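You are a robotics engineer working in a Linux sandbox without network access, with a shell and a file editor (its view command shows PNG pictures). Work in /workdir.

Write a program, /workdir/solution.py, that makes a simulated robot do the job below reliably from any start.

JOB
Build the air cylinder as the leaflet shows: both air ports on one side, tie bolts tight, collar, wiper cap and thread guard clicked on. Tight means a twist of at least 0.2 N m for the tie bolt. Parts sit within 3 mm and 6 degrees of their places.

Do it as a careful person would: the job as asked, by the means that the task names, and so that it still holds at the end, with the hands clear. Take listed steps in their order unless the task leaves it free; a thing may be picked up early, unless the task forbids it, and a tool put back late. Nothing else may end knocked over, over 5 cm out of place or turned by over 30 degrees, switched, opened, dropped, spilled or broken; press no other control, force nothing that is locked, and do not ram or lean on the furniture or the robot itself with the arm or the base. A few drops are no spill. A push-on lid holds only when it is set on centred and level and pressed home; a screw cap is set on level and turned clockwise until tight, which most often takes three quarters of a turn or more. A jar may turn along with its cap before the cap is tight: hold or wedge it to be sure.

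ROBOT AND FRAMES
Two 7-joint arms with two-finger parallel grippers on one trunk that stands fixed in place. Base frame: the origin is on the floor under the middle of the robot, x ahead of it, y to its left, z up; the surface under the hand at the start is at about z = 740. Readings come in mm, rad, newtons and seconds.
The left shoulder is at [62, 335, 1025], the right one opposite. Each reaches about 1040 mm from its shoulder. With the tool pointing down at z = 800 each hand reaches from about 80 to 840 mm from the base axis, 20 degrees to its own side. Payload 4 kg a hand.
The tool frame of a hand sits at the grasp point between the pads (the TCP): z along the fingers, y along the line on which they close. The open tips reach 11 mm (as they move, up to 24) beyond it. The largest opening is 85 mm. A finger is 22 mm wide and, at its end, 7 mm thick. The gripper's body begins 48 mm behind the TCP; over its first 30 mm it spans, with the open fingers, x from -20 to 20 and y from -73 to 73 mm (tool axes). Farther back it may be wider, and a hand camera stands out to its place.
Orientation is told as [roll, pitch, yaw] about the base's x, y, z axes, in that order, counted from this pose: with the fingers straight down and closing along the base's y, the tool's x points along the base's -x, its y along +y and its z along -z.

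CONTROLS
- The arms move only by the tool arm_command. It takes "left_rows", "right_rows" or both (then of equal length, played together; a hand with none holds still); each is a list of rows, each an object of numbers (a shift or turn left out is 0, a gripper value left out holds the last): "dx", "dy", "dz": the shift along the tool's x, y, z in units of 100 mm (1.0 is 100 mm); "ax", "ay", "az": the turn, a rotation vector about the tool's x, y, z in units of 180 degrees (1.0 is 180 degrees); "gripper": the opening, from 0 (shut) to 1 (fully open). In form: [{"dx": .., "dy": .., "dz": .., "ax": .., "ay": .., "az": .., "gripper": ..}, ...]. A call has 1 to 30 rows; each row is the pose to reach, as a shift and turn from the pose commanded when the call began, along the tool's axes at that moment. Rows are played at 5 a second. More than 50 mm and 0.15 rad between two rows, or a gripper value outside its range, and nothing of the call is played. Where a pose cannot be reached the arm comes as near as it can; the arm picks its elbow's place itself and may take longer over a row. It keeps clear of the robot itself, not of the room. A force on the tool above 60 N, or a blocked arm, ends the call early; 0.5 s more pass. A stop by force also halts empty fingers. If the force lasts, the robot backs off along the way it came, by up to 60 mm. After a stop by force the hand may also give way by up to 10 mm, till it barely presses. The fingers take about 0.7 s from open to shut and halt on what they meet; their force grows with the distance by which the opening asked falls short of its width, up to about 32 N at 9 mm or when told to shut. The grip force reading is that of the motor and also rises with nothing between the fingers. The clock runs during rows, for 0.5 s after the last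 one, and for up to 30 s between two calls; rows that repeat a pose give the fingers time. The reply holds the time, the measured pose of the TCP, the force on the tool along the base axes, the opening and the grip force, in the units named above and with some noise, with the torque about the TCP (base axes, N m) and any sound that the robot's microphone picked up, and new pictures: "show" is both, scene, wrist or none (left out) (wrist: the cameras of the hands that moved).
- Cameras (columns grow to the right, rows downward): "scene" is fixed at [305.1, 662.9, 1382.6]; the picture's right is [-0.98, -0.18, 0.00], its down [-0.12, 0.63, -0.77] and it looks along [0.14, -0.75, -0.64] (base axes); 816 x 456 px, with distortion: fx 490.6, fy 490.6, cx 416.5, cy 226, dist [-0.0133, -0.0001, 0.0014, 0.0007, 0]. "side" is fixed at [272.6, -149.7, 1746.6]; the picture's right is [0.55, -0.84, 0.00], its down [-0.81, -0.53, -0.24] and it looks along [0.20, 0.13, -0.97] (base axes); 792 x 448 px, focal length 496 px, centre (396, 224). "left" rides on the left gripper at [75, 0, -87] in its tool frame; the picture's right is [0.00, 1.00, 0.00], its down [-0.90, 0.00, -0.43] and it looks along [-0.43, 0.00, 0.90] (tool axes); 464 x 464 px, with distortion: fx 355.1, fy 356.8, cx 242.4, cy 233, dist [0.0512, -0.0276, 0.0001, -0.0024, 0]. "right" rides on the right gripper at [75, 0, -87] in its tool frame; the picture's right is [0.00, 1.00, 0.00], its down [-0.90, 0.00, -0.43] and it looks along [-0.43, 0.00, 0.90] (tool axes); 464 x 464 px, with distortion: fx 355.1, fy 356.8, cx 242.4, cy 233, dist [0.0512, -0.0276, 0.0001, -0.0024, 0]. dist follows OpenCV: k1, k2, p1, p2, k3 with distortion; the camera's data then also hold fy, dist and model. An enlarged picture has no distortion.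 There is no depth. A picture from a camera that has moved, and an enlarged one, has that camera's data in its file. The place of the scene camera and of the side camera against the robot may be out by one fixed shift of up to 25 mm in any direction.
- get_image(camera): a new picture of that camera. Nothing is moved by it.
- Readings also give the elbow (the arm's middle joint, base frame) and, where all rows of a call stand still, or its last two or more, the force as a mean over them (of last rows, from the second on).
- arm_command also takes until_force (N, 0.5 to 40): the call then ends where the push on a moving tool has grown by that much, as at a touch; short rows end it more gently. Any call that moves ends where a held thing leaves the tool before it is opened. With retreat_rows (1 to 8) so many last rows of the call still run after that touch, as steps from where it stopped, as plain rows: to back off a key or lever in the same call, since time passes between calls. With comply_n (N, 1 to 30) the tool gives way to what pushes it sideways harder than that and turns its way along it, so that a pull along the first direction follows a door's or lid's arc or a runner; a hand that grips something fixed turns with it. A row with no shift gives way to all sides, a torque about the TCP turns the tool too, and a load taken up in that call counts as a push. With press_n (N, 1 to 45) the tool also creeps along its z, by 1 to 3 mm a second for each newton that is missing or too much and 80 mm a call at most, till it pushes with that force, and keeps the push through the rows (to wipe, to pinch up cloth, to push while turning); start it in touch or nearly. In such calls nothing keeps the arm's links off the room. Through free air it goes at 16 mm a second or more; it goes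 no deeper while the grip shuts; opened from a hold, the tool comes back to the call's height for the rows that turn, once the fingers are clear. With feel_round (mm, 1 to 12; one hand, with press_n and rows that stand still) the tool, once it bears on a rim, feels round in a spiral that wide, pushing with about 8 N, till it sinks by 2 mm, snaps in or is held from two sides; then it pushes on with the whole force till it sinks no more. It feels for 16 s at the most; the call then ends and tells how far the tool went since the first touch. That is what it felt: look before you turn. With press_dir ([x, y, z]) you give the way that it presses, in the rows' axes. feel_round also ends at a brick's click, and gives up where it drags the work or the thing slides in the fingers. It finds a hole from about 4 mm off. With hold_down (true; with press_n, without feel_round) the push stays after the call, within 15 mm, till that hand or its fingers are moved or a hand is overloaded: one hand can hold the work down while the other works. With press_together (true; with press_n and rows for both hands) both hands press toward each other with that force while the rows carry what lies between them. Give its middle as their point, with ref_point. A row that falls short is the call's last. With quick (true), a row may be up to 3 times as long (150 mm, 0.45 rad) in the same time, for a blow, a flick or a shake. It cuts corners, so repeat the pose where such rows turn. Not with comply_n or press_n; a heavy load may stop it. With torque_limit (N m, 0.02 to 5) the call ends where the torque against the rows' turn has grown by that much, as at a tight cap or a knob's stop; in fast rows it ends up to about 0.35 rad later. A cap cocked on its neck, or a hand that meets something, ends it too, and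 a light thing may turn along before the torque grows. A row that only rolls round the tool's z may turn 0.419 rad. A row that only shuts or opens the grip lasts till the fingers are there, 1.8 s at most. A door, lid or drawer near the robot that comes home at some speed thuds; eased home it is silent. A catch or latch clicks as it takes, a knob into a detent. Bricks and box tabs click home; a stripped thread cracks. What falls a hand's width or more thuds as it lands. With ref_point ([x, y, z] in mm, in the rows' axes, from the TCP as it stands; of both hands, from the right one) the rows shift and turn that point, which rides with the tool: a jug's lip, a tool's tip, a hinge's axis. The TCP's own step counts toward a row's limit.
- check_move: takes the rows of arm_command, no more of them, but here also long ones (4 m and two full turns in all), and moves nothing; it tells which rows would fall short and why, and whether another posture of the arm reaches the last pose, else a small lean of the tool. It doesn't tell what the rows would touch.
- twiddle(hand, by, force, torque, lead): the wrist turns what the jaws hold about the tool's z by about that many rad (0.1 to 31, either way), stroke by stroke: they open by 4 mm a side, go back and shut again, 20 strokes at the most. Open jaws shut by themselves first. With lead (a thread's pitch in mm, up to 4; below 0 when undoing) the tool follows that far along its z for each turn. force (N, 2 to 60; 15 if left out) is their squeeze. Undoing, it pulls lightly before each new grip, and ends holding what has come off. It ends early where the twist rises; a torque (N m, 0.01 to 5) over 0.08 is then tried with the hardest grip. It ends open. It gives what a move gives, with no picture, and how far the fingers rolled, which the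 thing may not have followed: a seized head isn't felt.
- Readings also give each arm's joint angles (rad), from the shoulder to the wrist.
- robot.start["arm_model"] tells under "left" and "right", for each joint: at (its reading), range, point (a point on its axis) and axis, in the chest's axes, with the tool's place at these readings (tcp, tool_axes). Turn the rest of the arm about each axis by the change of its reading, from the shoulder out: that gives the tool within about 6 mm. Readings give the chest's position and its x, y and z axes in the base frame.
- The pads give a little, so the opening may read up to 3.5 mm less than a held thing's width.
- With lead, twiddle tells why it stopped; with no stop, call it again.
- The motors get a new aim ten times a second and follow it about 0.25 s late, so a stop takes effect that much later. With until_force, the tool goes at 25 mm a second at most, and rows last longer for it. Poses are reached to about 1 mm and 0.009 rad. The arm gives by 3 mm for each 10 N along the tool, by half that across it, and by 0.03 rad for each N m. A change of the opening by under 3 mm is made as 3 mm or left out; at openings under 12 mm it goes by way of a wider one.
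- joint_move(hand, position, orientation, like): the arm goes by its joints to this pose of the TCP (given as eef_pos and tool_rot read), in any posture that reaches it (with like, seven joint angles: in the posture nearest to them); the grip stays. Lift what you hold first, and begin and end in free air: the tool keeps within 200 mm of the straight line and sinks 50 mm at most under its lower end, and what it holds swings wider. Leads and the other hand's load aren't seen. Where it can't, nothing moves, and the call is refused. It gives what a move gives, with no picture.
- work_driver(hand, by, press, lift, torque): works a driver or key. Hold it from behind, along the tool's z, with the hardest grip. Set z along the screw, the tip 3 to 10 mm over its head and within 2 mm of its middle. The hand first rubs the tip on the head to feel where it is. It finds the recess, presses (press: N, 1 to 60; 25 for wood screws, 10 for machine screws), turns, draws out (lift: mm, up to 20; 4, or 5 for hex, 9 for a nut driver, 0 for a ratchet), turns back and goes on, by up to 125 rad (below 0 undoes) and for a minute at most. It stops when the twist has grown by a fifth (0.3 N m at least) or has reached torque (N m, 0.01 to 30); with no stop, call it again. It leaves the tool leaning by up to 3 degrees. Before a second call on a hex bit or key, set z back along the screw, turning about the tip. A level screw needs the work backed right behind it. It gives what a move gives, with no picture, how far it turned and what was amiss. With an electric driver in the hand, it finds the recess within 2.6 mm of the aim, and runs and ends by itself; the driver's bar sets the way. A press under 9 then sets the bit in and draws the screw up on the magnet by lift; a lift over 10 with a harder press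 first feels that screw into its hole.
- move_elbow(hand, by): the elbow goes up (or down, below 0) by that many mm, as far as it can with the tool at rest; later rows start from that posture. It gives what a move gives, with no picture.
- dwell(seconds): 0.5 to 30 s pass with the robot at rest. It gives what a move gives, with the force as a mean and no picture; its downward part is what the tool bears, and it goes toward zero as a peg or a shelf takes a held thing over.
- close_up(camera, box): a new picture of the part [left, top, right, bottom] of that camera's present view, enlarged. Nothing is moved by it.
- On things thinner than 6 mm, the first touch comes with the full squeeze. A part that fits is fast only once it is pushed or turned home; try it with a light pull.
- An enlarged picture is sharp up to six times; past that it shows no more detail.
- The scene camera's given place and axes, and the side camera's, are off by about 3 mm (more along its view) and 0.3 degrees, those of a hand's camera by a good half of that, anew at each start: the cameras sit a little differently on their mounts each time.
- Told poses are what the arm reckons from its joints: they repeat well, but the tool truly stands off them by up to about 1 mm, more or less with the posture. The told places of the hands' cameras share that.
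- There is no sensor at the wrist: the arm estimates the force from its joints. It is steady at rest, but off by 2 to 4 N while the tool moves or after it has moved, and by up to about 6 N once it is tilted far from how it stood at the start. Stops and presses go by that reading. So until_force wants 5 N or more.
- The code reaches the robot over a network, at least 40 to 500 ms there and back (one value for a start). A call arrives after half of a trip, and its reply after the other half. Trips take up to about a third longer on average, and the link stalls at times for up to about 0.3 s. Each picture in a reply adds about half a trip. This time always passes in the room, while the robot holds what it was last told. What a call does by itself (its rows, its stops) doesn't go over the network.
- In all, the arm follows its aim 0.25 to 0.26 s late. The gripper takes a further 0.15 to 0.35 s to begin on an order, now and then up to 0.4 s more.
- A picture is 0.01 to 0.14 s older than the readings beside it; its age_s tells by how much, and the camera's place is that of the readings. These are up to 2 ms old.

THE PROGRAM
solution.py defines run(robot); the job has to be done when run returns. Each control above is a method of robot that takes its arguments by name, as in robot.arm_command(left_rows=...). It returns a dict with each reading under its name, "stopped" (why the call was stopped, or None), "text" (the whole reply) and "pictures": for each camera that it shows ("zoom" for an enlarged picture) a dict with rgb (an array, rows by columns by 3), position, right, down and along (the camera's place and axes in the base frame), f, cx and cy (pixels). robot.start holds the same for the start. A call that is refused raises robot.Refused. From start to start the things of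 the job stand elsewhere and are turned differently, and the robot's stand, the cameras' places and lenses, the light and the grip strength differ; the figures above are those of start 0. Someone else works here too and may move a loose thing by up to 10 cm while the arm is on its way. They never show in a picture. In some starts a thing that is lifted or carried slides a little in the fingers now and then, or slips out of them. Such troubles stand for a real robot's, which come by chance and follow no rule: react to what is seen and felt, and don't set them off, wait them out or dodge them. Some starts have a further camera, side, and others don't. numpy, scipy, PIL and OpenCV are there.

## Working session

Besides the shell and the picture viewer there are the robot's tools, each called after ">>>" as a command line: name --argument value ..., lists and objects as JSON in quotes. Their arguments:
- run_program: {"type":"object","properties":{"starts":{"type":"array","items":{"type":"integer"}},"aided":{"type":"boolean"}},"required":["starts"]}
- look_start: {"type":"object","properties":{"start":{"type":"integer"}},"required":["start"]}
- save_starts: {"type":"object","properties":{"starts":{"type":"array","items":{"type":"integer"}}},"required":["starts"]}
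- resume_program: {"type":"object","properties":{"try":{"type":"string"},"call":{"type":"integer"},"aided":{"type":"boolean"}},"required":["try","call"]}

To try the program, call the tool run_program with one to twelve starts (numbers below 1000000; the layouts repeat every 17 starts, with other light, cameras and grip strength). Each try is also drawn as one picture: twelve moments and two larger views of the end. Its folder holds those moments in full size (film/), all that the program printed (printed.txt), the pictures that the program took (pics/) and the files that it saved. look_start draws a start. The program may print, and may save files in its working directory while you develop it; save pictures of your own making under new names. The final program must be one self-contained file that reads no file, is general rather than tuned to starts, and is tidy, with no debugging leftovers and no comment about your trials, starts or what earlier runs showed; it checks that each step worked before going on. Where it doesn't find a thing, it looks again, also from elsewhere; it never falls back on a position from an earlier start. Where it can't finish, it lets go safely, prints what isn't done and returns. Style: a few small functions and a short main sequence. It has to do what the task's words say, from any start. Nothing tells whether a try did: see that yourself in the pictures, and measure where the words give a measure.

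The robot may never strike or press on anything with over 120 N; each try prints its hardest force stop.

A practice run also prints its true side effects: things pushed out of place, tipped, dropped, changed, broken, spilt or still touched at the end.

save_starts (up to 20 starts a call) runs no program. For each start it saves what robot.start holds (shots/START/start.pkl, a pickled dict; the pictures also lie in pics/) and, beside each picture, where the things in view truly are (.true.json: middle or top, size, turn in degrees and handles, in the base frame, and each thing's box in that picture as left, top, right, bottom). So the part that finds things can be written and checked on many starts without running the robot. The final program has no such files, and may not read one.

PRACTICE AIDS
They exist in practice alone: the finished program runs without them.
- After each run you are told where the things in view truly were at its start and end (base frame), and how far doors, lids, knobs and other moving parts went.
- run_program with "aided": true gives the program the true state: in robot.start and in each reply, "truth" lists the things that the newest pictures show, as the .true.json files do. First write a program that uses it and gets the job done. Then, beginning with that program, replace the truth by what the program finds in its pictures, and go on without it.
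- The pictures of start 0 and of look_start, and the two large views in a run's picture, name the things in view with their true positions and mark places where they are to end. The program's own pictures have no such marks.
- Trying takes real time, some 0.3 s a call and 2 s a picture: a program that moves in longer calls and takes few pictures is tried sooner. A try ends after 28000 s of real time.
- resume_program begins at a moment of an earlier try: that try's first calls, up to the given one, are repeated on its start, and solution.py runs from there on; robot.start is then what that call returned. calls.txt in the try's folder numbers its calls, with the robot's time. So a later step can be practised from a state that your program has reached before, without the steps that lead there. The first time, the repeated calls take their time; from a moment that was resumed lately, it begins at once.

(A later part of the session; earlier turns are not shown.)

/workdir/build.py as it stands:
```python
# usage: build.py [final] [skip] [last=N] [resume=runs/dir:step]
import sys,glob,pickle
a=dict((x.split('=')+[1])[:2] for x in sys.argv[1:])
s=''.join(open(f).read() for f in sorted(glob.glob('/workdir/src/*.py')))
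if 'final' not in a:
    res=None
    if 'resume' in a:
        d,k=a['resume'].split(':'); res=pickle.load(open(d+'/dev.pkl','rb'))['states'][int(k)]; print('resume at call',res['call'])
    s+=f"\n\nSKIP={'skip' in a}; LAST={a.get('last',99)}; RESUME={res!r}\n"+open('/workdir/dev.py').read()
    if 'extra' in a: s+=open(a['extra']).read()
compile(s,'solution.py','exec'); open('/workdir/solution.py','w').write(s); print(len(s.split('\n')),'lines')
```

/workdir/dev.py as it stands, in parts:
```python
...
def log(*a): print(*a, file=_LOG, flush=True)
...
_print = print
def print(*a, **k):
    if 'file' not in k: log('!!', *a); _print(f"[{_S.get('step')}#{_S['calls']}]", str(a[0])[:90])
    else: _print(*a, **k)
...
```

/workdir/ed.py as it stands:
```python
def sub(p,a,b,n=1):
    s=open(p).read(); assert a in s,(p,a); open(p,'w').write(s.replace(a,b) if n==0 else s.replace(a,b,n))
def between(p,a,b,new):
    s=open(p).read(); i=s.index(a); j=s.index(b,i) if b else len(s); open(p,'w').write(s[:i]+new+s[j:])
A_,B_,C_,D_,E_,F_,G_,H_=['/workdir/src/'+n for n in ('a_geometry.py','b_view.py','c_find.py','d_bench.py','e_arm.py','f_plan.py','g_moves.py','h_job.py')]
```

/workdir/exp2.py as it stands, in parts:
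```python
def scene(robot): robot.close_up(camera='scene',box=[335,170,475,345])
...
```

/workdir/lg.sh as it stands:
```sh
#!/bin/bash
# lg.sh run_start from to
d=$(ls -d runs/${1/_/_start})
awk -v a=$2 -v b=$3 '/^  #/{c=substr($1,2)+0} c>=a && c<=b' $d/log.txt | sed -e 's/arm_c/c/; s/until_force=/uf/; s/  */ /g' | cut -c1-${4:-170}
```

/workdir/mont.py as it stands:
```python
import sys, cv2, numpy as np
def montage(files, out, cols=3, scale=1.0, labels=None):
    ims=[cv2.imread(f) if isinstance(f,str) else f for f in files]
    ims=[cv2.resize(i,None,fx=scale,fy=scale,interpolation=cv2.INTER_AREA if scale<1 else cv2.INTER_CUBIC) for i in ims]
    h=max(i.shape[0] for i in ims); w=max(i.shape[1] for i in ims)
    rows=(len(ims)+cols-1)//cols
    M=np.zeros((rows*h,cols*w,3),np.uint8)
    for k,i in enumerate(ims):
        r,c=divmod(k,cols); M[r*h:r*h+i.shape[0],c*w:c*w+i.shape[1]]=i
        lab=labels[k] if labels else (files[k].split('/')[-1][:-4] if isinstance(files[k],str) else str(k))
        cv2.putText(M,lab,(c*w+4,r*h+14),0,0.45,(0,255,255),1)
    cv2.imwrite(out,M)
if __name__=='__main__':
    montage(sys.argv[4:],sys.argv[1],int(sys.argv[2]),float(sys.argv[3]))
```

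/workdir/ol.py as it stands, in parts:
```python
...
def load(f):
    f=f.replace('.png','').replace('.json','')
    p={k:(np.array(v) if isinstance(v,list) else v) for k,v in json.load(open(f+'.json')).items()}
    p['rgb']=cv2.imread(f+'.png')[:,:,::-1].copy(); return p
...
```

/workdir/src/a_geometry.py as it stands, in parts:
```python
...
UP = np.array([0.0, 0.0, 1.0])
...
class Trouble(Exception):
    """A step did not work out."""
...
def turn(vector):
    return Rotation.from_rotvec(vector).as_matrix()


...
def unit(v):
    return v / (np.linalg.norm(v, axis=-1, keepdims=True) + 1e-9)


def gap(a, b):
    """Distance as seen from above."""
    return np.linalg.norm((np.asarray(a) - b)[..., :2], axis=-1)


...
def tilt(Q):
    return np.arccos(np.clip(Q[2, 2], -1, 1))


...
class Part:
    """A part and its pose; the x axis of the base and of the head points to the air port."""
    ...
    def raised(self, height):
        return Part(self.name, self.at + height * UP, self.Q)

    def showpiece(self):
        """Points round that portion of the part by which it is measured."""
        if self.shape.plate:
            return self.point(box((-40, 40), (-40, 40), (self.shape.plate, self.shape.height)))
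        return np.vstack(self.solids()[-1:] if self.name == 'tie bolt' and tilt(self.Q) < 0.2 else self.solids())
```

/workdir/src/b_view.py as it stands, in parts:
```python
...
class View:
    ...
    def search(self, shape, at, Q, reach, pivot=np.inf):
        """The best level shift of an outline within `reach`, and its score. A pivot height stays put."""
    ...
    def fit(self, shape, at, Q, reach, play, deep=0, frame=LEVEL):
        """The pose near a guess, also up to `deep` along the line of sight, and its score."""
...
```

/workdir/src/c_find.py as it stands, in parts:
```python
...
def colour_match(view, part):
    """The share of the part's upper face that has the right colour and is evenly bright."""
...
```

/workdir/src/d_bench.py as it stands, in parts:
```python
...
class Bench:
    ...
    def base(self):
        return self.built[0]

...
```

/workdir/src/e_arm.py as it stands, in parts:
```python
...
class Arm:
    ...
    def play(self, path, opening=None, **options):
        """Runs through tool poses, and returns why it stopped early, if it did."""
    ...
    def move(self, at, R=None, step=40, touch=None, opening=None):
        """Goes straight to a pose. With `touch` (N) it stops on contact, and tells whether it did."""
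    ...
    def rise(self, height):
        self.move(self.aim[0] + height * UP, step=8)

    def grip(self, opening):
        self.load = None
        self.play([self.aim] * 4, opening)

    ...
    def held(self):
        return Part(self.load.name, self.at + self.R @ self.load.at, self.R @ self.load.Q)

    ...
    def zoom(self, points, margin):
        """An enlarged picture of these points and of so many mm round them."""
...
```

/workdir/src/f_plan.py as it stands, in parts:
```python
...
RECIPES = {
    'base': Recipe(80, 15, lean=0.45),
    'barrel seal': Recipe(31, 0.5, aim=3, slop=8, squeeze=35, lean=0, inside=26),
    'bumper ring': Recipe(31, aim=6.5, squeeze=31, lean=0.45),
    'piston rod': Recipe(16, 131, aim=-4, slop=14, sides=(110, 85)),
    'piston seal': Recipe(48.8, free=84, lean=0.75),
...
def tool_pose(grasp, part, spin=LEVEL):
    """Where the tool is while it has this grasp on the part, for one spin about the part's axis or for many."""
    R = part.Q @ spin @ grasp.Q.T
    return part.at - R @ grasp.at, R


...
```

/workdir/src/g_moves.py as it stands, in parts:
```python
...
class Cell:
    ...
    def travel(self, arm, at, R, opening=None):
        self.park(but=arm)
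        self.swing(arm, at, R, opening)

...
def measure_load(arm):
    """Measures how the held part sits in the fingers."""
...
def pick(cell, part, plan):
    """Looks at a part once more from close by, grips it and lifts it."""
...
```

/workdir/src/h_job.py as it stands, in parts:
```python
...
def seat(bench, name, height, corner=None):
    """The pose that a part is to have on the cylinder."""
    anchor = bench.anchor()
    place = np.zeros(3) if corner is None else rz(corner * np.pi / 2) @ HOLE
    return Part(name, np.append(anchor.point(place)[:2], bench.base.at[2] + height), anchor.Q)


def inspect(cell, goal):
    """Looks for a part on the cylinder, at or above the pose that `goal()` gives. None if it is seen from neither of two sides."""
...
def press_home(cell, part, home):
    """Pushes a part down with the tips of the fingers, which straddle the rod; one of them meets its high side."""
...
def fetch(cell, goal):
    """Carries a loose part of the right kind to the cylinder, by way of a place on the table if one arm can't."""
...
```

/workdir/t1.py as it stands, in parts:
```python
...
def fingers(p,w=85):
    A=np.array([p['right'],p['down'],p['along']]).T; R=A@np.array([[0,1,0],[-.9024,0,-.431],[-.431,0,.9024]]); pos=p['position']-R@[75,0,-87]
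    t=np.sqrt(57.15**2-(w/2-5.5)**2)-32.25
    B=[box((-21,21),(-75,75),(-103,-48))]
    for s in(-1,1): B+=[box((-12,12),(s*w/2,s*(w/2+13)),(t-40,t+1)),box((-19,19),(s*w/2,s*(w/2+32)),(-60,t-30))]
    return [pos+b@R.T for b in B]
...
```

```bash
cd /workdir && ./lg.sh 033_34 148 163 150; echo; ./lg.sh 033_35 160 169 150; echo; ./lg.sh 033_35 266 278 150; echo; ./lg.sh 033_37 425 438 150; grep -h -B3 "bolt is not seen" runs/033_start3[67]/log.txt | grep fit; python3 sf.py 033_34:157:160 033_35:169 033_35:278 033_35:335 033_37:437 033_36:460
```

```text
 #148 c l t380.8 n3 uf6 p[451.6, 129.1, 813.7] F[-0.5, 0.2, 2.1] w32.0
 #149 c l t382.7 n4 p[451.6, 129.1, 813.8] F[-0.6, 0.3, 2.2] w54.1
 #150 c l t384.5 n5 p[451.6, 129.3, 838.8] F[-0.2, -1.6, 0.0] w54.1
>> inspect 
 #151 c l t386.4 n5 p[450.9, 129.3, 972.8] F[-1.1, 0.3, 1.3] w54.1
 #152 joint l t393.2 n0 p[408.7, 106.4, 973.7] F[-1.1, -0.1, 2.1] w54.1
 #153 c l t397.5 n4 uf12 p[408.7, 106.4, 890.5] F[0.5, -1.4, 2.7] w85.3
 #154 close_up left
 fit base [446.91 128. 740.05] moved [-0.97 -0.68 0.05] rot [ -0. -0. -179.2] score 0.84 col 0.68 vis 0.48
 #155 close_up left
 fit bumper ring [447.45 128.23 779.73] moved [ 0.34 0.04 -0.27] rot [ -0.1 -0.3 -179.1] score 0.70 col 0.50 vis 1.00
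<< inspect (array([ 0.54, 0.24, -0.27]), array([-0.1, -0.3, 0. ]))
 judged 0.35 dz 0.0 col 0.50 vis 1.00
==== step 3 mount ('piston rod', 24.5) call 155 t 397.5 real 157
>> pick piston rod [ 475.16 -138.76 740. ] left cost 1.1 lean 0.15 rise 0
 #156 c l t400.4 n4 p[408.5, 106.4, 974.0] F[1.1, 0.2, 0.2] w85.3
 #157 joint l t405.4 n0 p[474.5, -137.5, 971.6] F[0.3, 0.9, 1.3] w85.3
 #158 c l t407.1 n2 uf12 p[474.3, -137.4, 967.1] F[0.4, 0.1, 2.3] w30.4
 #159 close_up left
 fit piston rod [ 478.76 -143.04 736.68] moved [ 3.61 -4.28 -3.32] rot [-0. -0. 0.] score 0.30 col 0.93 vis 1.00
 #160 c l t408.7 n2 p[477.3, -141.4, 953.8] F[-0.9, 0.0, 0.5] w30.4
 #161 c l t412.8 n17 uf6 p[477.4, -141.3, 893.8] F[-0.4, -0.4, 2.2] w30.4
 #162 c l t414.8 n4 p[477.4, -141.4, 893.9] F[-0.4, -0.4, 2.3] w0.0
 #163 c l t416.9 n4 p[477.4, -141.4, 894.0] F[-0.4, -0.4, 2.2] w29.9
!! Trouble: the fingers missed the piston rod
>> survey 

 #160 c r t445.8 n30 uf6 p[450.9, 51.3, 881.1] F[0.2, 0.5, 0.2] w48.4
 #161 c r t449.0 n22 uf6 p[451.1, 51.5, 853.3] F[1.6, 0.7, -1.6] w48.4 STOP stopped in row 12 (right hand): the force on the tool changed by as mu
 #162 c r t453.2 n17 p[450.5, 50.4, 978.0] F[-0.1, 0.5, -1.4] w48.4
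>> measure_load 
 #163 close_up right
 fit piston seal [450.99 52.63 954.6 ] moved [ 0.8 -4.41 1.8 ] rot [ -4.5 0.6 162.9] score 0.40 col 0.44 vis 0.88
<< load [14.38 -0.57 18.59] world tilt [ -4.5 0.6 162.9]
 #164 close_up right
 fit base [451.52 57.83 739.97] moved [ 0.86 0.14 -0.03] rot [ -0. -0. 178.2] score 0.94 col 0.99 vis 0.04
 #165 c r t455.5 n2 p[449.5, 52.7, 968.9] F[1.7, 0.4, -0.5] w48.4
 #166 c r t462.3 n30 uf6 p[449.6, 53.6, 879.3] F[1.0, 0.9, -0.9] w48.4
 #167 c r t465.2 n22 uf6 p[449.5, 52.9, 854.7] F[0.9, 0.5, -1.1] w48.4 STOP stopped in row 11 (right hand): the force on the tool changed by as mu
 #168 c r t469.4 n17 p[450.1, 54.1, 976.2] F[1.7, 0.0, -1.7] w48.0
>> measure_load 
 #169 close_up right
 fit piston seal [454.57 46.43 954.75] moved [ 3.76 -11.73 1.69] rot [ -7. -0.3 163. ] score 0.49 col 0.05 vis 0.83
!! Trouble: the piston seal is not seen in the fingers
>> put_down 

 #266 c l t715.7 n3 p[406.9, 46.1, 1013.9] F[2.1, -0.1, -1.3] w85.2
 #267 joint l t724.5 n0 p[429.2, 177.4, 1015.3] F[0.1, -0.8, -0.9] w85.2
 #268 c l t733.5 n7 uf12 p[428.8, 177.2, 814.9] F[-0.2, -0.9, -0.5] w61.2
 #269 close_up left
 fit magnet ring [427.03 170.94 740.03] moved [1.52 0.06 0.03] rot [ 0. -0. 0.] score 0.49 col 1.00 vis 1.00
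 #270 c l t735.1 n2 p[430.5, 176.8, 805.1] F[-0.2, -0.3, 0.3] w61.2
 #271 c l t738.3 n12 uf6 p[430.5, 177.3, 764.4] F[1.1, -1.2, -0.4] w61.2
 #272 c l t740.2 n4 p[430.5, 177.4, 764.7] F[1.1, -1.3, -0.4] w46.4
 #273 c l t742.2 n6 p[430.7, 177.5, 784.3] F[-0.8, -0.9, -1.4] w46.4
 #274 c l t743.7 n4 p[430.4, 177.7, 814.8] F[0.5, 0.0, -2.4] w46.4
>> put goal [450.13 54.86 813. ] entry 940
 #275 c l t745.7 n6 p[430.5, 177.9, 984.7] F[0.8, -0.5, -1.6] w46.4
 #276 joint l t747.4 n0 p[453.7, 61.0, 984.7] F[0.5, 0.3, -0.7] w46.4
 #277 c l t748.7 n2 uf12 p[453.8, 61.2, 976.9] F[-0.3, -0.2, 0.5] w46.4
>> measure_load 
 #278 close_up left
 fit magnet ring [449.85 54.89 952.58] moved [-0.14 -0.05 0.35] rot [ 0.1 0.2 -2.4] score 0.43 col 0.00 vis 0.85
!! Trouble: the magnet ring is not seen in the fingers
>> put_down 

 #425 close_up right
 fit tie bolt [ 666.51 -210.27 744.76] moved [-1.49 -5.77 -0.24] rot [-0. 0. -0.] score 0.52 col 1.00 vis 0.75
 #426 c r t1092.2 n2 p[666.5, -209.9, 958.4] F[-1.4, -0.4, -0.6] w39.3
 #427 c r t1095.3 n12 uf6 p[666.8, -210.0, 917.7] F[-1.0, -1.9, -1.2] w39.3
 #428 c r t1097.1 n4 p[666.8, -209.9, 918.1] F[-0.7, -1.9, -0.5] w24.9
 #429 c r t1099.0 n6 p[666.1, -210.2, 938.2] F[-1.2, -0.7, -1.1] w24.9
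 #430 c r t1100.4 n4 p[666.5, -210.4, 969.0] F[-2.0, -1.1, -1.4] w24.9
>> put goal [483.72 -11.1 770. ] entry 897
 #431 c r t1101.7 n3 p[666.6, -210.7, 1009.5] F[-0.4, 0.5, -0.3] w24.9
 #432 c r t1102.9 n3 p[665.9, -210.2, 1051.0] F[-1.3, 1.4, 0.0] w24.9
 #433 c r t1104.1 n3 p[666.3, -210.6, 1091.6] F[-0.3, -0.3, -1.5] w24.9
 #434 c r t1105.4 n3 p[666.6, -210.1, 1134.0] F[-0.5, -0.8, -2.0] w24.9
 #435 joint r t1110.8 n0 p[484.0, -10.6, 1133.2] F[-0.2, -1.1, -1.2] w24.9
 #436 c r t1113.6 n3 uf12 p[483.9, -11.0, 1082.6] F[-2.0, 0.3, -0.2] w24.9
>> measure_load 
 #437 close_up right
 fit tie bolt [475.37 -18.56 907.24] moved [-8.17 -7.53 -2.02] rot [ -2.5 2.8 -64.3] score 0.52 col 0.97 vis 0.49
 #438 close_up right
!! Trouble: the tie bolt is not seen in the fingers
>> put_down 
    fit tie bolt [492.43  59.18 909.5 ] moved [-8.09 -2.67  0.54] rot [-0.9  3.2 10.4] score 0.57 col 1.00 vis 0.59
    fit tie bolt [576.31 101.62 909.08] moved [-0.56  2.82 -0.44] rot [  1.1   0.4 -34. ] score 0.64 col 0.99 vis 0.89
    fit tie bolt [571.92  97.34 909.36] moved [-4.03 -1.11  0.81] rot [-0.1  1.7 55.6] score 0.68 col 0.98 vis 0.93
    fit tie bolt [475.37 -18.56 907.24] moved [-8.17 -7.53 -2.02] rot [ -2.5   2.8 -64.3] score 0.52 col 0.97 vis 0.49
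    fit tie bolt [477.04 -19.03 907.41] moved [-5.97 -8.5  -1.76] rot [ -3.    1.9 -49.3] score 0.49 col 0.99 vis 0.50
    fit tie bolt [477.36 -19.73 906.58] moved [-6.13 -9.18 -2.43] rot [ -3.2   2.  -49.6] score 0.46 col 0.98 vis 0.50
    fit tie bolt [479.15 -12.52 910.23] moved [-4.88 -2.8   0.97] rot [-2.2  3.2 40.6] score 0.54 col 0.97 vis 0.53
6
```

View /workdir/m1.png

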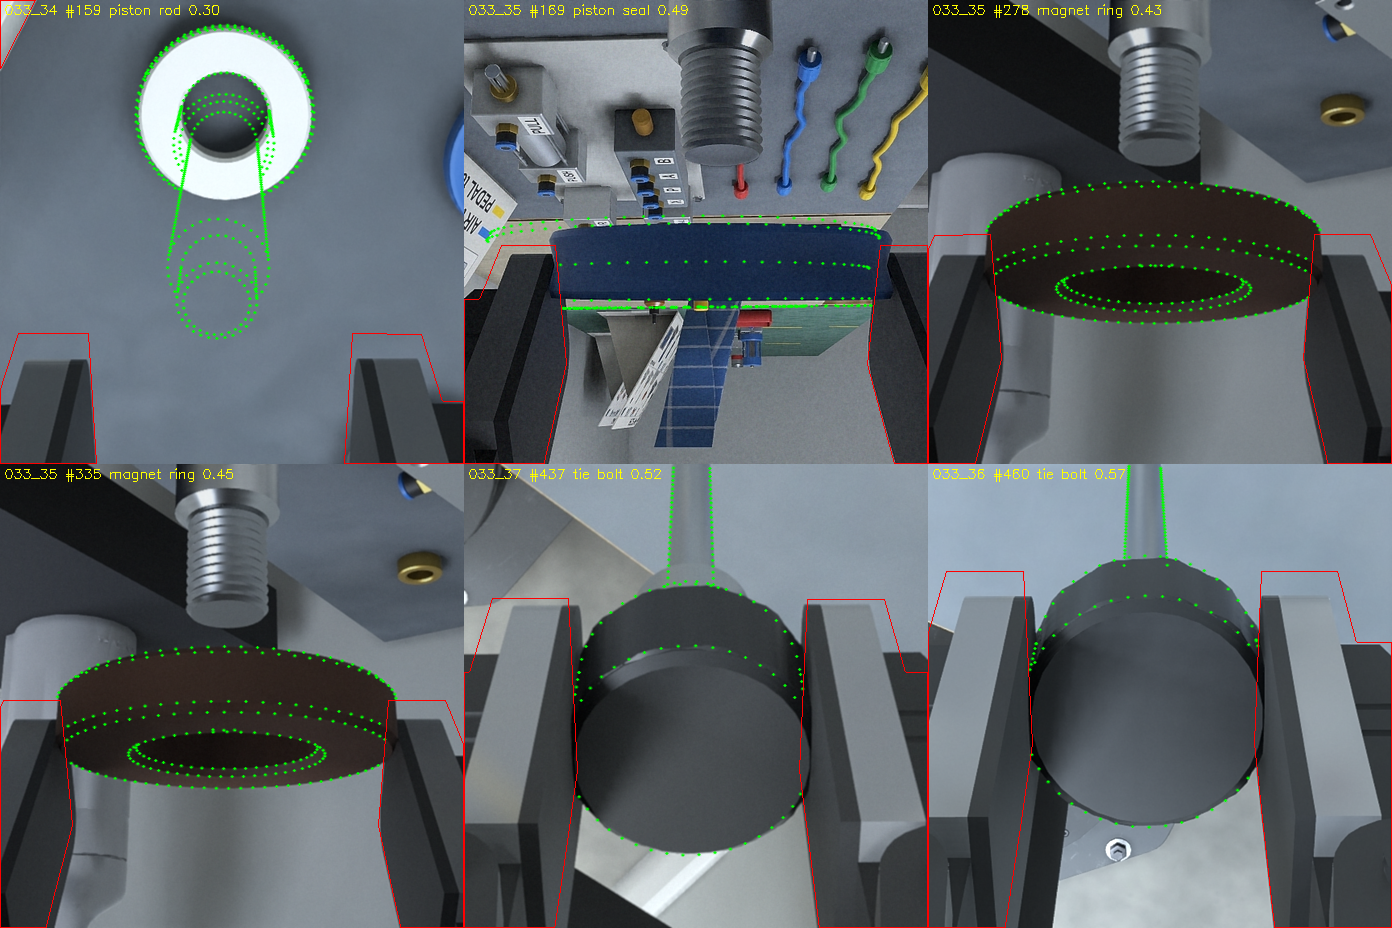

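```bash
cd /workdir && for s in 35 36 37; do echo == $s; awk '/==== step/{st=$3} st>=4&&st<=7' runs/033_start$s/log.txt | grep -A3 ">> pick\|>> measure_load\|STOP\|!!" | grep "pick\|fit piston seal\|fit guide\|fit magnet\|<< load\|STOP\|!!" | sed 's/  */ /g' | cut -c1-120 | head -32; done; grep "survey\|!!" runs/033_start34/log.txt | cut -c1-900 | head -8
```

```text
== 35
>> pick piston seal [ 302.62 -206.81 740. ] right cost 2.9 lean 0.75 rise 0
 fit piston seal [450.53 57.39 951.89] moved [-0.08 -0.38 -0.67] rot [ -0.2 -0.3 163. ] score 0.54 col 0.64 vis 0.92
<< load [12.42 0.37 22.9 ] world tilt [ -0.2 -0.3 163. ]
 #161 arm_c r t449.0 n22 until_force=6 p[451.1, 51.5, 853.3] F[1.6, 0.7, -1.6] w48.4 STOP stopped in row 12 (right hand)
 fit piston seal [450.99 52.63 954.6 ] moved [ 0.8 -4.41 1.8 ] rot [ -4.5 0.6 162.9] score 0.40 col 0.44 vis 0.88
<< load [14.38 -0.57 18.59] world tilt [ -4.5 0.6 162.9]
 #167 arm_c r t465.2 n22 until_force=6 p[449.5, 52.9, 854.7] F[0.9, 0.5, -1.1] w48.4 STOP stopped in row 11 (right hand)
 fit piston seal [454.57 46.43 954.75] moved [ 3.76 -11.73 1.69] rot [ -7. -0.3 163. ] score 0.49 col 0.05 vis 0.83
!! Trouble: the piston seal is not seen in the fingers
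 #173 arm_c r t487.4 n11 until_force=6 p[288.5, -155.8, 767.5] F[-0.7, -2.4, 0.8] w48.0 STOP stopped in row 10 (right ha
>> pick piston seal [ 281.38 -161.5 740. ] right cost 2.7 lean 0.75 rise 0
 fit piston seal [450.32 57.51 952.31] moved [ 0.31 -0.37 0.15] rot [ -0.3 -0.4 147.9] score 0.54 col 0.61 vis 0.91
<< load [11.35 0.01 22.48] world tilt [ -0.3 -0.4 147.9]
>> pick guide ring [ 452.99 -121.93 740. ] right cost 3.4 lean 0.75 rise 0
 fit guide ring [450.25 58.36 952.4 ] moved [-0.65 0.78 0.05] rot [ 0.1 0. 118. ] score 0.57 col 0.95 vis 0.84
<< load [10.86 0.46 22.84] world tilt [ 0.1 0. 118. ]
>> pick magnet ring [425.51 170.88 740. ] left cost 3.0 lean 0.75 rise 0
 fit magnet ring [449.85 54.89 952.58] moved [-0.14 -0.05 0.35] rot [ 0.1 0.2 -2.4] score 0.43 col 0.00 vis 0.85
!! Trouble: the magnet ring is not seen in the fingers
 #282 arm_c l t764.2 n11 until_force=6 p[348.4, 184.5, 764.8] F[1.3, 0.4, 0.8] w46.4 STOP stopped in row 11 (left hand):
>> pick magnet ring [343.13 178.01 740. ] left cost 3.0 lean 0.75 rise 0
 fit magnet ring [450.9 54.65 952.81] moved [ 0.32 -0.45 0.18] rot [ 0.1 -0.1 12.6] score 0.45 col 0.00 vis 0.85
!! Trouble: the magnet ring is not seen in the fingers
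 #339 arm_c l t898.9 n11 until_force=6 p[348.9, 184.4, 764.4] F[1.5, -0.6, -0.5] w46.4 STOP stopped in row 11 (left hand
>> pick magnet ring [343.13 178.01 740. ] left cost 3.0 lean 0.75 rise 0
 fit magnet ring [450.54 54.49 952.38] moved [ 0.17 -0.13 -0.32] rot [ 0.1 -0.1 27.7] score 0.45 col 0.00 vis 0.87
!! Trouble: the magnet ring is not seen in the fingers
 #396 arm_c l t1032.2 n11 until_force=6 p[348.5, 185.0, 764.5] F[0.7, -0.5, 1.0] w46.8 STOP stopped in row 11 (left hand
>> pick magnet ring [343.14 178.89 740. ] left cost 3.0 lean 0.75 rise 0
 #446 arm_c l t1148.6 n6 p[350.2, 183.9, 910.4] F[2.5, -0.7, -1.7] w19.6 STOP stopped in row 3 (left hand): the held thi
!! Trouble: the magnet ring slipped out of the fingers
>> pick magnet ring [343. 178.82 740. ] left cost 3.0 lean 0.75 rise 0
== 36
>> pick piston seal [508.21 -52.78 740. ] right cost 2.6 lean 0.75 rise 0
 fit piston seal [538.59 79.51 952.31] moved [-0.47 0.27 0.11] rot [ -0.2 -0.1 100.6] score 0.56 col 0.68 vis 0.92
<< load [11.26 0.16 23.09] world tilt [ -0.2 -0.1 100.6]
 #162 arm_c r t410.8 n22 until_force=6 p[538.4, 72.7, 852.8] F[0.6, -0.9, 0.7] w48.8 STOP stopped in row 12 (right hand)
 fit piston seal [539.4 79.11 952.82] moved [ 0.12 -0.21 -0.29] rot [ -0.4 -0.1 100.7] score 0.56 col 0.68 vis 0.92
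<< load [11.6 0.03 23.17] world tilt [ -0.4 -0.1 100.7]
 #168 arm_c r t426.2 n22 until_force=6 p[538.2, 72.2, 852.0] F[1.5, -0.3, 0.2] w48.8 STOP stopped in row 12 (right hand)
 fit piston seal [539.19 80.2 952.66] moved [-0.18 0.01 -0.14] rot [ -0. 0.2 100.8] score 0.57 col 0.66 vis 0.93
<< load [11.7 0.21 23.27] world tilt [ -0. 0.2 100.8]
 #174 arm_c r t441.4 n22 until_force=6 p[539.6, 72.7, 853.9] F[0.2, -0.4, 0.0] w48.8 STOP stopped in row 12 (right hand)
 fit piston seal [540.92 80.3 953.07] moved [0.14 0.07 0.2 ] rot [ 0.2 -0.2 100.9] score 0.57 col 0.66 vis 0.92
<< load [11.51 0.08 23.18] world tilt [ 0.2 -0.2 100.9]
>> pick guide ring [ 429.08 -400.69 740. ] right cost 2.9 lean 0.75 rise 0
 fit guide ring [538.51 79.75 952.12] moved [-0.02 0.2 -0.73] rot [ -0. -0. 175.6] score 0.61 col 0.96 vis 0.84
<< load [11.79 0.06 23.12] world tilt [ -0. -0. 175.6]
 #207 arm_c r t524.0 n19 until_force=6 p[538.1, 73.0, 852.3] F[1.2, -0.5, 1.4] w48.4 STOP stopped in row 12 (right hand)
 fit guide ring [539.14 79.7 952.68] moved [-0.1 -0.25 -0.24] rot [ -0.2 -0.1 175.7] score 0.61 col 0.96 vis 0.85
<< load [12.15 0.14 23.12] world tilt [ -0.2 -0.1 175.7]
 #213 arm_c r t539.3 n19 until_force=6 p[538.3, 73.4, 853.1] F[0.6, -0.8, 1.0] w48.4 STOP stopped in row 12 (right hand)
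 fit guide ring [539.18 79.21 952.59] moved [-0.11 0.01 0.31] rot [ -0.2 -0.1 176.1] score 0.62 col 0.96 vis 0.85
<< load [11.94 0.25 22.9 ] world tilt [ -0.2 -0.1 176.1]
 #219 arm_c r t554.5 n19 until_force=6 p[541.0, 73.2, 854.8] F[0.9, -0.3, 1.2] w48.4 STOP stopped in row 12 (right hand)
 fit guide ring [539.53 80.13 952.66] moved [0.05 0.33 0.12] rot [ 0.2 0.2 175.7] score 0.59 col 0.96 vis 0.84
<< load [11.61 0.23 23.04] world tilt [ 0.2 0.2 175.7]
>> pick magnet ring [645.71 107.71 740. ] left cost 3.9 lean 0.75 rise 0
 fit magnet ring [538.14 79.31 952.27] moved [ 0.14 -0.17 0.13] rot [ 0.2 0. 10.6] score 0.54 col 0.97 vis 0.94
<< load [-11.02 -0.07 22.78] world tilt [ 0.2 0. 10.6]
>> pick piston seal [414.08 152.12 740. ] left cost 2.6 lean 0.75 rise 0
 fit piston seal [538.16 79.26 952.31] moved [0.47 0. 0.07] rot [ 0.2 0. -154.4] score 0.53 col 0.69 vis 0.92
<< load [11.39 0.02 22.45] world tilt [ 0.2 0. -154.4]
 #280 arm_c l t701.4 n13 until_force=6 p[540.6, 86.9, 853.0] F[0.5, 2.0, 0.4] w48.8 STOP stopped in row 12 (left hand): 
 fit piston seal [537.31 79.85 952.63] moved [-0.35 -0.11 -0.28] rot [ 0.4 -0.1 -154.4] score 0.53 col 0.69 vis 0.92
== 37
>> pick piston seal [ 464.86 -126.13 740. ] right cost 2.5 lean 0.75 rise 0
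 fit piston seal [516.11 17.47 952.91] moved [ 0.72 -0.03 0.5 ] rot [ 0. -0.8 -4.5] score 0.53 col 0.73 vis 0.92
<< load [11.82 -0.06 23.67] world tilt [ 0. -0.8 -4.5]
 #164 arm_c r t443.4 n22 until_force=6 p[514.6, 10.7, 854.5] F[-2.7, 1.7, -0.9] w48.3 STOP stopped in row 12 (right hand
 fit piston seal [515.49 17.77 953.21] moved [0.1 0.27 0.03] rot [-0.2 0.1 -4.4] score 0.53 col 0.71 vis 0.92
<< load [11.6 -0.14 23.83] world tilt [-0.2 0.1 -4.4]
 fit piston seal [515.18 17.03 953.18] moved [0.08 0.19 0.08] rot [-0.2 0.1 -4.5] score 0.53 col 0.72 vis 0.92
<< load [11.4 -0.2 23.9] world tilt [-0.2 0.1 -4.5]
 #176 arm_c r t477.2 n22 until_force=6 p[515.9, 10.1, 855.0] F[-5.1, 2.0, 0.2] w48.3 STOP stopped in row 12 (right hand)
 fit piston seal [516.75 16.19 952.82] moved [-0.12 -0.19 -0.08] rot [-0.2 0.1 -4.4] score 0.54 col 0.71 vis 0.92
<< load [11.6 -0.09 23.82] world tilt [-0.2 0.1 -4.4]
>> pick guide ring [ 521.12 -508.76 740. ] right cost 2.5 lean 0.75 rise 0
 fit guide ring [515.01 17.79 952.04] moved [-0.01 0.37 -0.22] rot [ -0. -0.5 -169.5] score 0.59 col 0.96 vis 0.86
<< load [11.53 -0.03 23.52] world tilt [ -0. -0.5 -169.5]
>> pick magnet ring [477.37 188.5 740. ] right cost 3.5 lean 0.75 rise 0
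 fit magnet ring [515.76 17.55 952.8 ] moved [0.78 0.48 0.29] rot [ 0.3 0.3 -34.5] score 0.60 col 0.99 vis 0.96
<< load [-11.94 0.38 23.99] world tilt [ 0.3 0.3 -34.5]
>> pick piston seal [ 454.86 -414.63 740. ] right cost 2.5 lean 0.75 rise 0
 fit piston seal [515.49 17.08 952.59] moved [-0.31 -0.18 0.02] rot [ -0.3 -0.5 -169.5] score 0.54 col 0.72 vis 0.92
<< load [11.72 0.07 23.44] world tilt [ -0.3 -0.5 -169.5]
 #263 arm_c r t697.4 n13 until_force=6 p[515.1, 10.2, 854.7] F[-1.8, 2.5, -0.8] w48.3 STOP stopped in row 12 (right hand
 fit piston seal [516.17 16.93 952.76] moved [ 0.38 0.09 -0.15] rot [ -0.1 -0. -169.5] score 0.53 col 0.71 vis 0.92
<< load [11.73 -0.3 23.63] world tilt [ -0.1 -0. -169.5]
>> survey 
<< survey missing ['piston rod'] rack [563. -42. 740.] base [448. 130. 740.] 0.00; tie bolt [ 563. -113.  745.] 0.00; tie bolt [ 563. -169.  745.] 0.00; tie bolt [ 563. -225.  745.] 0.00; tie bolt [ 563. -281.  745.] 0.00; barrel seal [565. -39. 754.] 0.00; stepped seal [560. 150. 740.] 0.00; piston seal [ 394. -172.  740.] 0.00; piston seal [ 369. -254.  740.] 0.00; bumper ring [341.  76. 740.] 0.00; wiper cap [ 291. -240.  740.] 0.00; thread guard [287. -80. 740.] 0.00; collar [490.   2. 740.] 0.00; magnet ring [ 474. -140.  740.] 0.00; guide bush [ 650. -259.  740.] 0.00; head [ 404. -364.  740.] 0.00; piston disc [364. -69. 740.] 0.00; guide ring [ 303. -177.  740.] 0.00; barrel [507. 307. 740.] 0.00
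>> survey 
<< survey missing ['piston rod'] rack [563. -42. 740.] base [448. 130. 740.] 0.00; tie bolt [ 563. -113.  745.] 0.00; tie bolt [ 563. -169.  745.] 0.00; tie bolt [ 563. -225.  745.] 0.00; tie bolt [ 563. -281.  745.] 0.00; barrel seal [562. -41. 754.] 0.00; stepped seal [561. 151. 740.] 0.00; piston seal [ 390. -173.  740.] 0.00; piston seal [ 369. -254.  740.] 0.00; bumper ring [341.  77. 740.] 0.00; wiper cap [ 292. -241.  740.] 0.00; thread guard [287. -79. 740.] 0.00; collar [490.  -1. 740.] 0.00; magnet ring [ 475. -141.  740.] 0.00; guide bush [ 650. -257.  740.] 0.00; head [ 404. -363.  740.] 0.00; piston disc [364. -69. 740.] 0.00; guide ring [ 305. -178.  740.] 0.00; barrel [507. 306. 740.] 0.00
>> survey 
<< survey missing [] rack [563. -42. 740.] base [448. 130. 740.] 0.00; tie bolt [ 563. -113.  745.] 0.00; tie bolt [ 563. -169.  745.] 0.00; tie bolt [ 563. -225.  745.] 0.00; tie bolt [ 563. -281.  745.] 0.00; barrel seal [564. -39. 754.] 0.00; stepped seal [560. 150. 740.] 0.00; piston seal [ 393. -172.  740.] 0.00; piston seal [ 372. -254.  740.] 0.00; bumper ring [341.  76. 740.] 0.00; wiper cap [ 294. -239.  740.] 0.00; thread guard [287. -80. 740.] 0.00; collar [490.   2. 740.] 0.00; magnet ring [ 474. -140.  740.] 0.00; guide bush [ 651. -258.  740.] 0.00; head [ 404. -363.  740.] 0.00; piston disc [364. -69. 740.] 0.00; guide ring [ 301. -174.  740.] 0.00; barrel [507. 306. 740.] 0.00; piston rod [ 475. -139.  740.] 0.00
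!! Trouble: the fingers missed the piston rod
>> survey 
```

```bash
cd /workdir && for d in runs/029_* runs/030_* runs/031_*; do echo == $d; awk '/==== step/{st=$3} st>=4&&st<=8' $d/log.txt | grep ">> pick\|fit base\|<< load\|<< inspect\|!!" | sed 's/  */ /g' | cut -c1-120 | head -18; done
```

```text
== runs/029_start34
== runs/029_start35
== runs/029_start36
== runs/029_start37
== runs/030_start34
== runs/030_start35
>> pick piston seal [315.12 -45.16 740. ] right cost 1.3 lean 0.15 rise 80
<< load [ 6.12 0.35 23.33] world tilt [ 0.3 -0.4 -46.7]
 fit base [450.28 57.63 739.7 ] moved [-0.57 -0.17 -0.3 ] rot [ 0. -0. 177.9] score 0.81 col 0.97 vis 0.47
 fit base [450.85 57.71 739.96] moved [ 0.57 0.08 -0.04] rot [ 0. -0. 178.] score 0.70 col 0.66 vis 0.46
<< inspect (array([ 0.63, -0.17, 1.86]), array([-0.3, -0.4, -0.3]))
>> pick guide ring [ 452.61 -120.54 740. ] right cost 1.2 lean 0.0 rise 71
<< load [-0.35 0.31 22.58] world tilt [-0.1 0.1 88. ]
 fit base [450.51 57.55 739.98] moved [-0.34 -0.16 -0.02] rot [ 0. -0. 177.9] score 0.80 col 0.88 vis 0.47
 fit base [450.74 57.79 739.99] moved [ 0.24 0.24 -0.01] rot [ 0. -0. 178.] score 0.75 col 0.69 vis 0.41
<< inspect (array([-0.35, -0.6 , 2.24]), array([ 0. , -0.3, -0.2]))
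!! Not done: mount the magnet ring; mount the piston seal; mount the piston disc; mount the collar; mount the barrel; mo
== runs/030_start36
>> pick piston seal [507.31 -51.9 740. ] right cost 0.8 lean 0.0 rise 80
<< load [ 0.33 0.71 21.86] world tilt [-0.1 -0.4 70.9]
 fit base [538.71 80.28 739.5 ] moved [ 0.26 0.07 -0.5 ] rot [ -0. -0. 160.7] score 0.82 col 0.85 vis 0.47
 fit base [538.67 79.74 739.53] moved [-0.04 -0.54 -0.47] rot [ -0. -0. 160.8] score 0.74 col 0.53 vis 0.43
<< inspect None
!! Trouble: the piston seal is not seen on the cylinder
 fit base [538.57 80.05 739.63] moved [-0.1 0.32 -0.37] rot [ -0. -0. 160.8] score 0.74 col 0.70 vis 0.43
<< inspect None
>> pick piston seal [413.91 153.28 740. ] left cost 1.7 lean 0.07 rise 80
<< load [ 5.86 0.38 22.77] world tilt [ 0.1 -0.2 10.8]
 fit base [538.31 79.81 740.11] moved [-0.26 -0.24 0.11] rot [ 0. 0. 160.6] score 0.73 col 0.66 vis 0.47
 fit base [538.09 80.01 740.6 ] moved [-0.22 0.2 0.6 ] rot [ -0. -0. 160.7] score 0.76 col 0.82 vis 0.39
<< inspect (array([-0.15, 0.15, 1.94]), array([ 0.2, -0. , 0.2]))
>> pick guide ring [ 428.13 -404.25 740. ] right cost 1.8 lean 0.15 rise 71
<< load [ 6.51 0.11 23.05] world tilt [ -0.1 0.2 100.6]
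 fit base [538.22 80.21 740.37] moved [0.13 0.19 0.37] rot [ -0. 0. 160.8] score 0.72 col 0.75 vis 0.41
 fit base [538.84 80.16 739.65] moved [ 0.62 -0.04 -0.35] rot [ -0. -0. 160.8] score 0.80 col 0.67 vis 0.38
<< inspect (array([-0.69, -0.82, 22.91]), array([ 9.3, -20.4, -3.3]))
== runs/030_start37
== runs/031_start34
```

```bash
cd /workdir && python3 - <<'EOF'
from ed import *
between(G_,"def measure_load(arm):","def pick(",'''def measure_load(arm):
    """Measures how the held part sits in the fingers."""
    part, shape = arm.held(), arm.load.shape
    soft = RECIPES[part.name].squeeze and not RECIPES[part.name].inside
    squash = arm.R @ np.diag([1, (arm.width / 2 + 0.4) / shape.radius if soft else 1, 1]) @ arm.R.T
    view = arm.zoom(part.showpiece(), 8)
    at, Q, score = view.fit(shape, part.at, squash @ part.Q, 4, (1.5, 1, 1.5, 0.015, 0.05, 0.015), 4.5, arm.R)
    if score * (colour_match(view, Part(part.name, at, Q)) if RECIPES[part.name].squeeze else 0.4) < 0.1:
        raise Trouble(f'the {part.name} is not seen in the fingers')
    Q = Rotation.from_matrix(np.linalg.solve(squash, Q)).as_matrix()
    if part.name == 'tie bolt':
        knob = at + 154 * Q[:, 2]
        view = arm.zoom(knob + np.outer([-154, -134], part.Q[:, 2]), 14)
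        foot = view.search(shape, knob - 154 * part.Q[:, 2], part.Q, 10, pivot=154)[0]
        Q = turn(np.cross(part.Q[:, 2], unit(knob - foot))) @ part.Q
        at = knob - 154 * Q[:, 2]
    arm.load = Part(part.name, (at - arm.at) @ arm.R, arm.R.T @ Q)


''')
EOF
cat > x2.py <<'EOF'


_put0 = put
def put(cell, plan, goal, entry, recipe):
    _S['plan'] = plan; _S['load'] = plan.arm.load
    return _put0(cell, plan, goal, entry, recipe)
def mount(cell, again, name, height, corner=None):
    def goal(): return seat(cell.bench, name, height, corner)
    fetch(cell, goal)
    plan = _S['plan']; arm = plan.arm; load = _S['load']; res = []
    def pose(h): return tool_pose(load, goal().raised(h - height), plan.spin)
    def zz():
        r = cell.robot.get_image(camera='scene'); b = cell.bench.base.at
        return [round(t.get('middle', t.get('centre'))[2] - 740) for t in r['truth'] if t['name'] == name and gap(t.get('middle', t.get('centre')), b) < 15]
    R = pose(0)[1]; ey = R[:, 1]; ex = np.cross(ey, UP)
    for kind, a, b in VARIANTS:
        log('-- variant', kind, a, b)
        arm.move(pose(height + 0.3)[0], R, step=5, opening=62, touch=8); arm.grip(0); w = arm.width
        arm.move(pose(95)[0], step=6); off = a * ex + b * ey
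        arm.move(pose(95)[0] + off); arm.move(pose(80)[0] + off, step=2, touch=5)
        z1 = arm.at[2] - pose(0)[0][2]; z2 = z1
        if kind == 'F' and z1 > 84:
            arm.play([arm.aim] * 3, press_n=8, press_dir=(-UP @ arm.R).tolist(), feel_round=3); z2 = arm.at[2] - pose(0)[0][2]
            log(_S['replies'][_S['calls']][1]['text'][-300:])
        arm.grip(62); z = zz(); res.append(f'{kind}({a},{b}) w{w} touch{z1:.1f}>{z2:.1f} z{z}')
        if z and z[0] > height + 9:
            arm.rise(25); part = inspect(cell, goal); res[-1] += f' seen {part and ((part.at - goal().at).round(1), round(np.degrees(tilt(part.Q))))}'
            if part: press_home(cell, part, goal()); z = zz(); res[-1] += f' pressed z{z}'
            if not z or z[0] > height + 9: break
            cell.travel(arm, pose(150)[0], R, 62)
        log(res[-1])
    _print('\n'.join(res)); raise SystemExit
_run1 = run
def run(robot):
    try: _run1(robot)
    except SystemExit: _pickle.dump({k: _S.get(k) for k in ('fits', 'states', 'errs', 'replies')}, open('dev.pkl', 'wb'))
VARIANTS = [('R', 0, 0), ('R', 1.2, 0), ('R', -1.2, 0), ('R', 0, 1.2), ('R', 0, -1.2), ('F', 2.5, 0), ('F', -2.5, 0), ('F', 0, 2.5), ('F', 0, -2.5), ('R', 2.2, 0), ('R', -2.2, 0), ('R', 0, 2.2), ('R', 0, -2.2)]
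EOF
python3 build.py resume=runs/033_start36:4 extra=x2.py; python3 -c "
import json,glob;print(json.load(open(glob.glob('shots/0/**/*scene.true.json',recursive=True)[0])))" | cut -c1-500
```

```text
resume at call 142
1551 lines
{'time_s': 0.0, 'things': [{'name': 'cylinder base', 'centre': [439.0, 129.0, 762.0], 'size': [120.0, 96.0, 45.0], 'yaw': -89.0, 'tilt': 0, 'foot_top_z': [740.0, 785.0], 'box': [371, 267, 436, 332]}, {'name': 'barrel seal', 'centre': [565.0, -40.0, 755.0], 'size': [57.0, 57.0, 4.0], 'yaw': -90.0, 'tilt': 0, 'foot_top_z': [753.0, 757.0], 'box': [347, 214, 376, 233]}, {'name': 'bumper ring', 'centre': [342.0, 76.0, 744.0], 'size': [40.0, 40.0, 8.0], 'yaw': -72.0, 'tilt': 0, 'foot_top_z': [740.0, 7
```

```bash
cd /workdir && grep -n "truth" exp*.py xlib.py | head -5; sed -i "s/for t in r\['truth'\] if/for t in (r['truth']['things'] if isinstance(r['truth'], dict) else r['truth']) if/" x2.py && python3 build.py resume=runs/033_start36:4 extra=x2.py
```

```text
resume at call 142
1551 lines
```

>>> resume_program --try "033_start36" --call 142 --aided true

```text
start 36: the program ran to its end; ended at 730 s after 170 calls; force stops 0; side effects: none; picture: runs/034_start36/film.png
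truly, at the start (base frame, mm): cylinder base middle [531.0, 83.0, 762.0], turned -109.0 degrees; barrel seal middle [665.0, -40.0, 755.0], turned -90.0 degrees; bumper ring middle [424.0, 78.0, 744.0], turned -5.0 degrees; piston rod middle [862.0, -194.0, 828.0], turned -151.0 degrees; piston seal middle [414.0, 154.0, 744.0], turned 84.0 degrees; guide ring middle [428.0, -404.0, 745.0], turned -128.0 degrees; magnet ring middle [645.0, 109.0, 744.0], turned 115.0 degrees; piston seal middle [507.0, -51.0, 744.0], turned -41.0 degrees; piston disc middle [500.0, -147.0, 744.0], turned -54.0 degrees; cylinder barrel middle [631.0, 280.0, 788.0], turned 140.0 degrees; stepped seal middle [459.0, 284.0, 745.0], turned -76.0 degrees; cylinder head middle [509.0, -296.0, 759.0], turned -4.0 degrees; guide bush middle [726.0, -103.0, 753.0], turned 1.0 degrees; tie bolt middle [666.0, -111.0, 826.0], turned -90.0 degrees; tie bolt middle [666.0, -167.0, 826.0], turned -90.0 degrees; tie bolt middle [666.0, -223.0, 826.0], turned -90.0 degrees
truly, at the end (base frame, mm): cylinder base middle [529.0, 82.0, 762.0], turned -109.0 degrees; barrel seal middle [537.0, 79.0, 776.0], turned -154.0 degrees; bumper ring middle [536.0, 79.0, 784.0], turned -140.0 degrees; piston rod middle [536.0, 79.0, 852.0], turned -83.0 degrees; piston seal middle [414.0, 154.0, 744.0], turned 84.0 degrees; guide ring middle [428.0, -404.0, 745.0], turned -128.0 degrees; magnet ring middle [645.0, 109.0, 744.0], turned 115.0 degrees; piston seal middle [536.0, 78.0, 798.0], turned 76.0 degrees; piston disc middle [500.0, -147.0, 744.0], turned -54.0 degrees; cylinder barrel middle [631.0, 280.0, 788.0], turned 140.0 degrees; stepped seal middle [459.0, 284.0, 745.0], turned -76.0 degrees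; cylinder head middle [509.0, -296.0, 759.0], turned -4.0 degrees; guide bush middle [726.0, -103.0, 753.0], turned 1.0 degrees; tie bolt middle [666.0, -111.0, 826.0], turned -90.0 degrees; tie bolt middle [666.0, -167.0, 826.0], turned -90.0 degrees; tie bolt middle [666.0, -223.0, 826.0], turned -90.0 degrees
R(0,0) w48.8 touch80.0>80.0 z[58]
R(1.2,0) w48.8 touch88.6>88.6 z[58]
R(-1.2,0) w48.8 touch79.8>79.8 z[58]
R(0,1.2) w48.8 touch80.5>80.5 z[58]
R(0,-1.2) w48.8 touch87.9>87.9 z[58]
F(2.5,0) w48.8 touch90.4>54.3 z[58]
F(-2.5,0) w48.8 touch79.6>79.6 z[58]
F(0,2.5) w48.8 touch88.1>53.4 z[58]
F(0,-2.5) w48.8 touch91.1>54.7 z[58]
R(2.2,0) w48.8 touch79.5>79.5 z[58]
R(-2.2,0) w48.8 touch88.7>88.7 z[89] seen (array([ 0.1, -0.4, 30.6]), 18) pressed z[58]
R(0,2.2) w48.8 touch80.1>80.1 z[58]
R(0,-2.2) w48.8 touch89.6>89.6 z[89] seen (array([-0.5,  0. , 30.4]), 24) pressed z[58]
```

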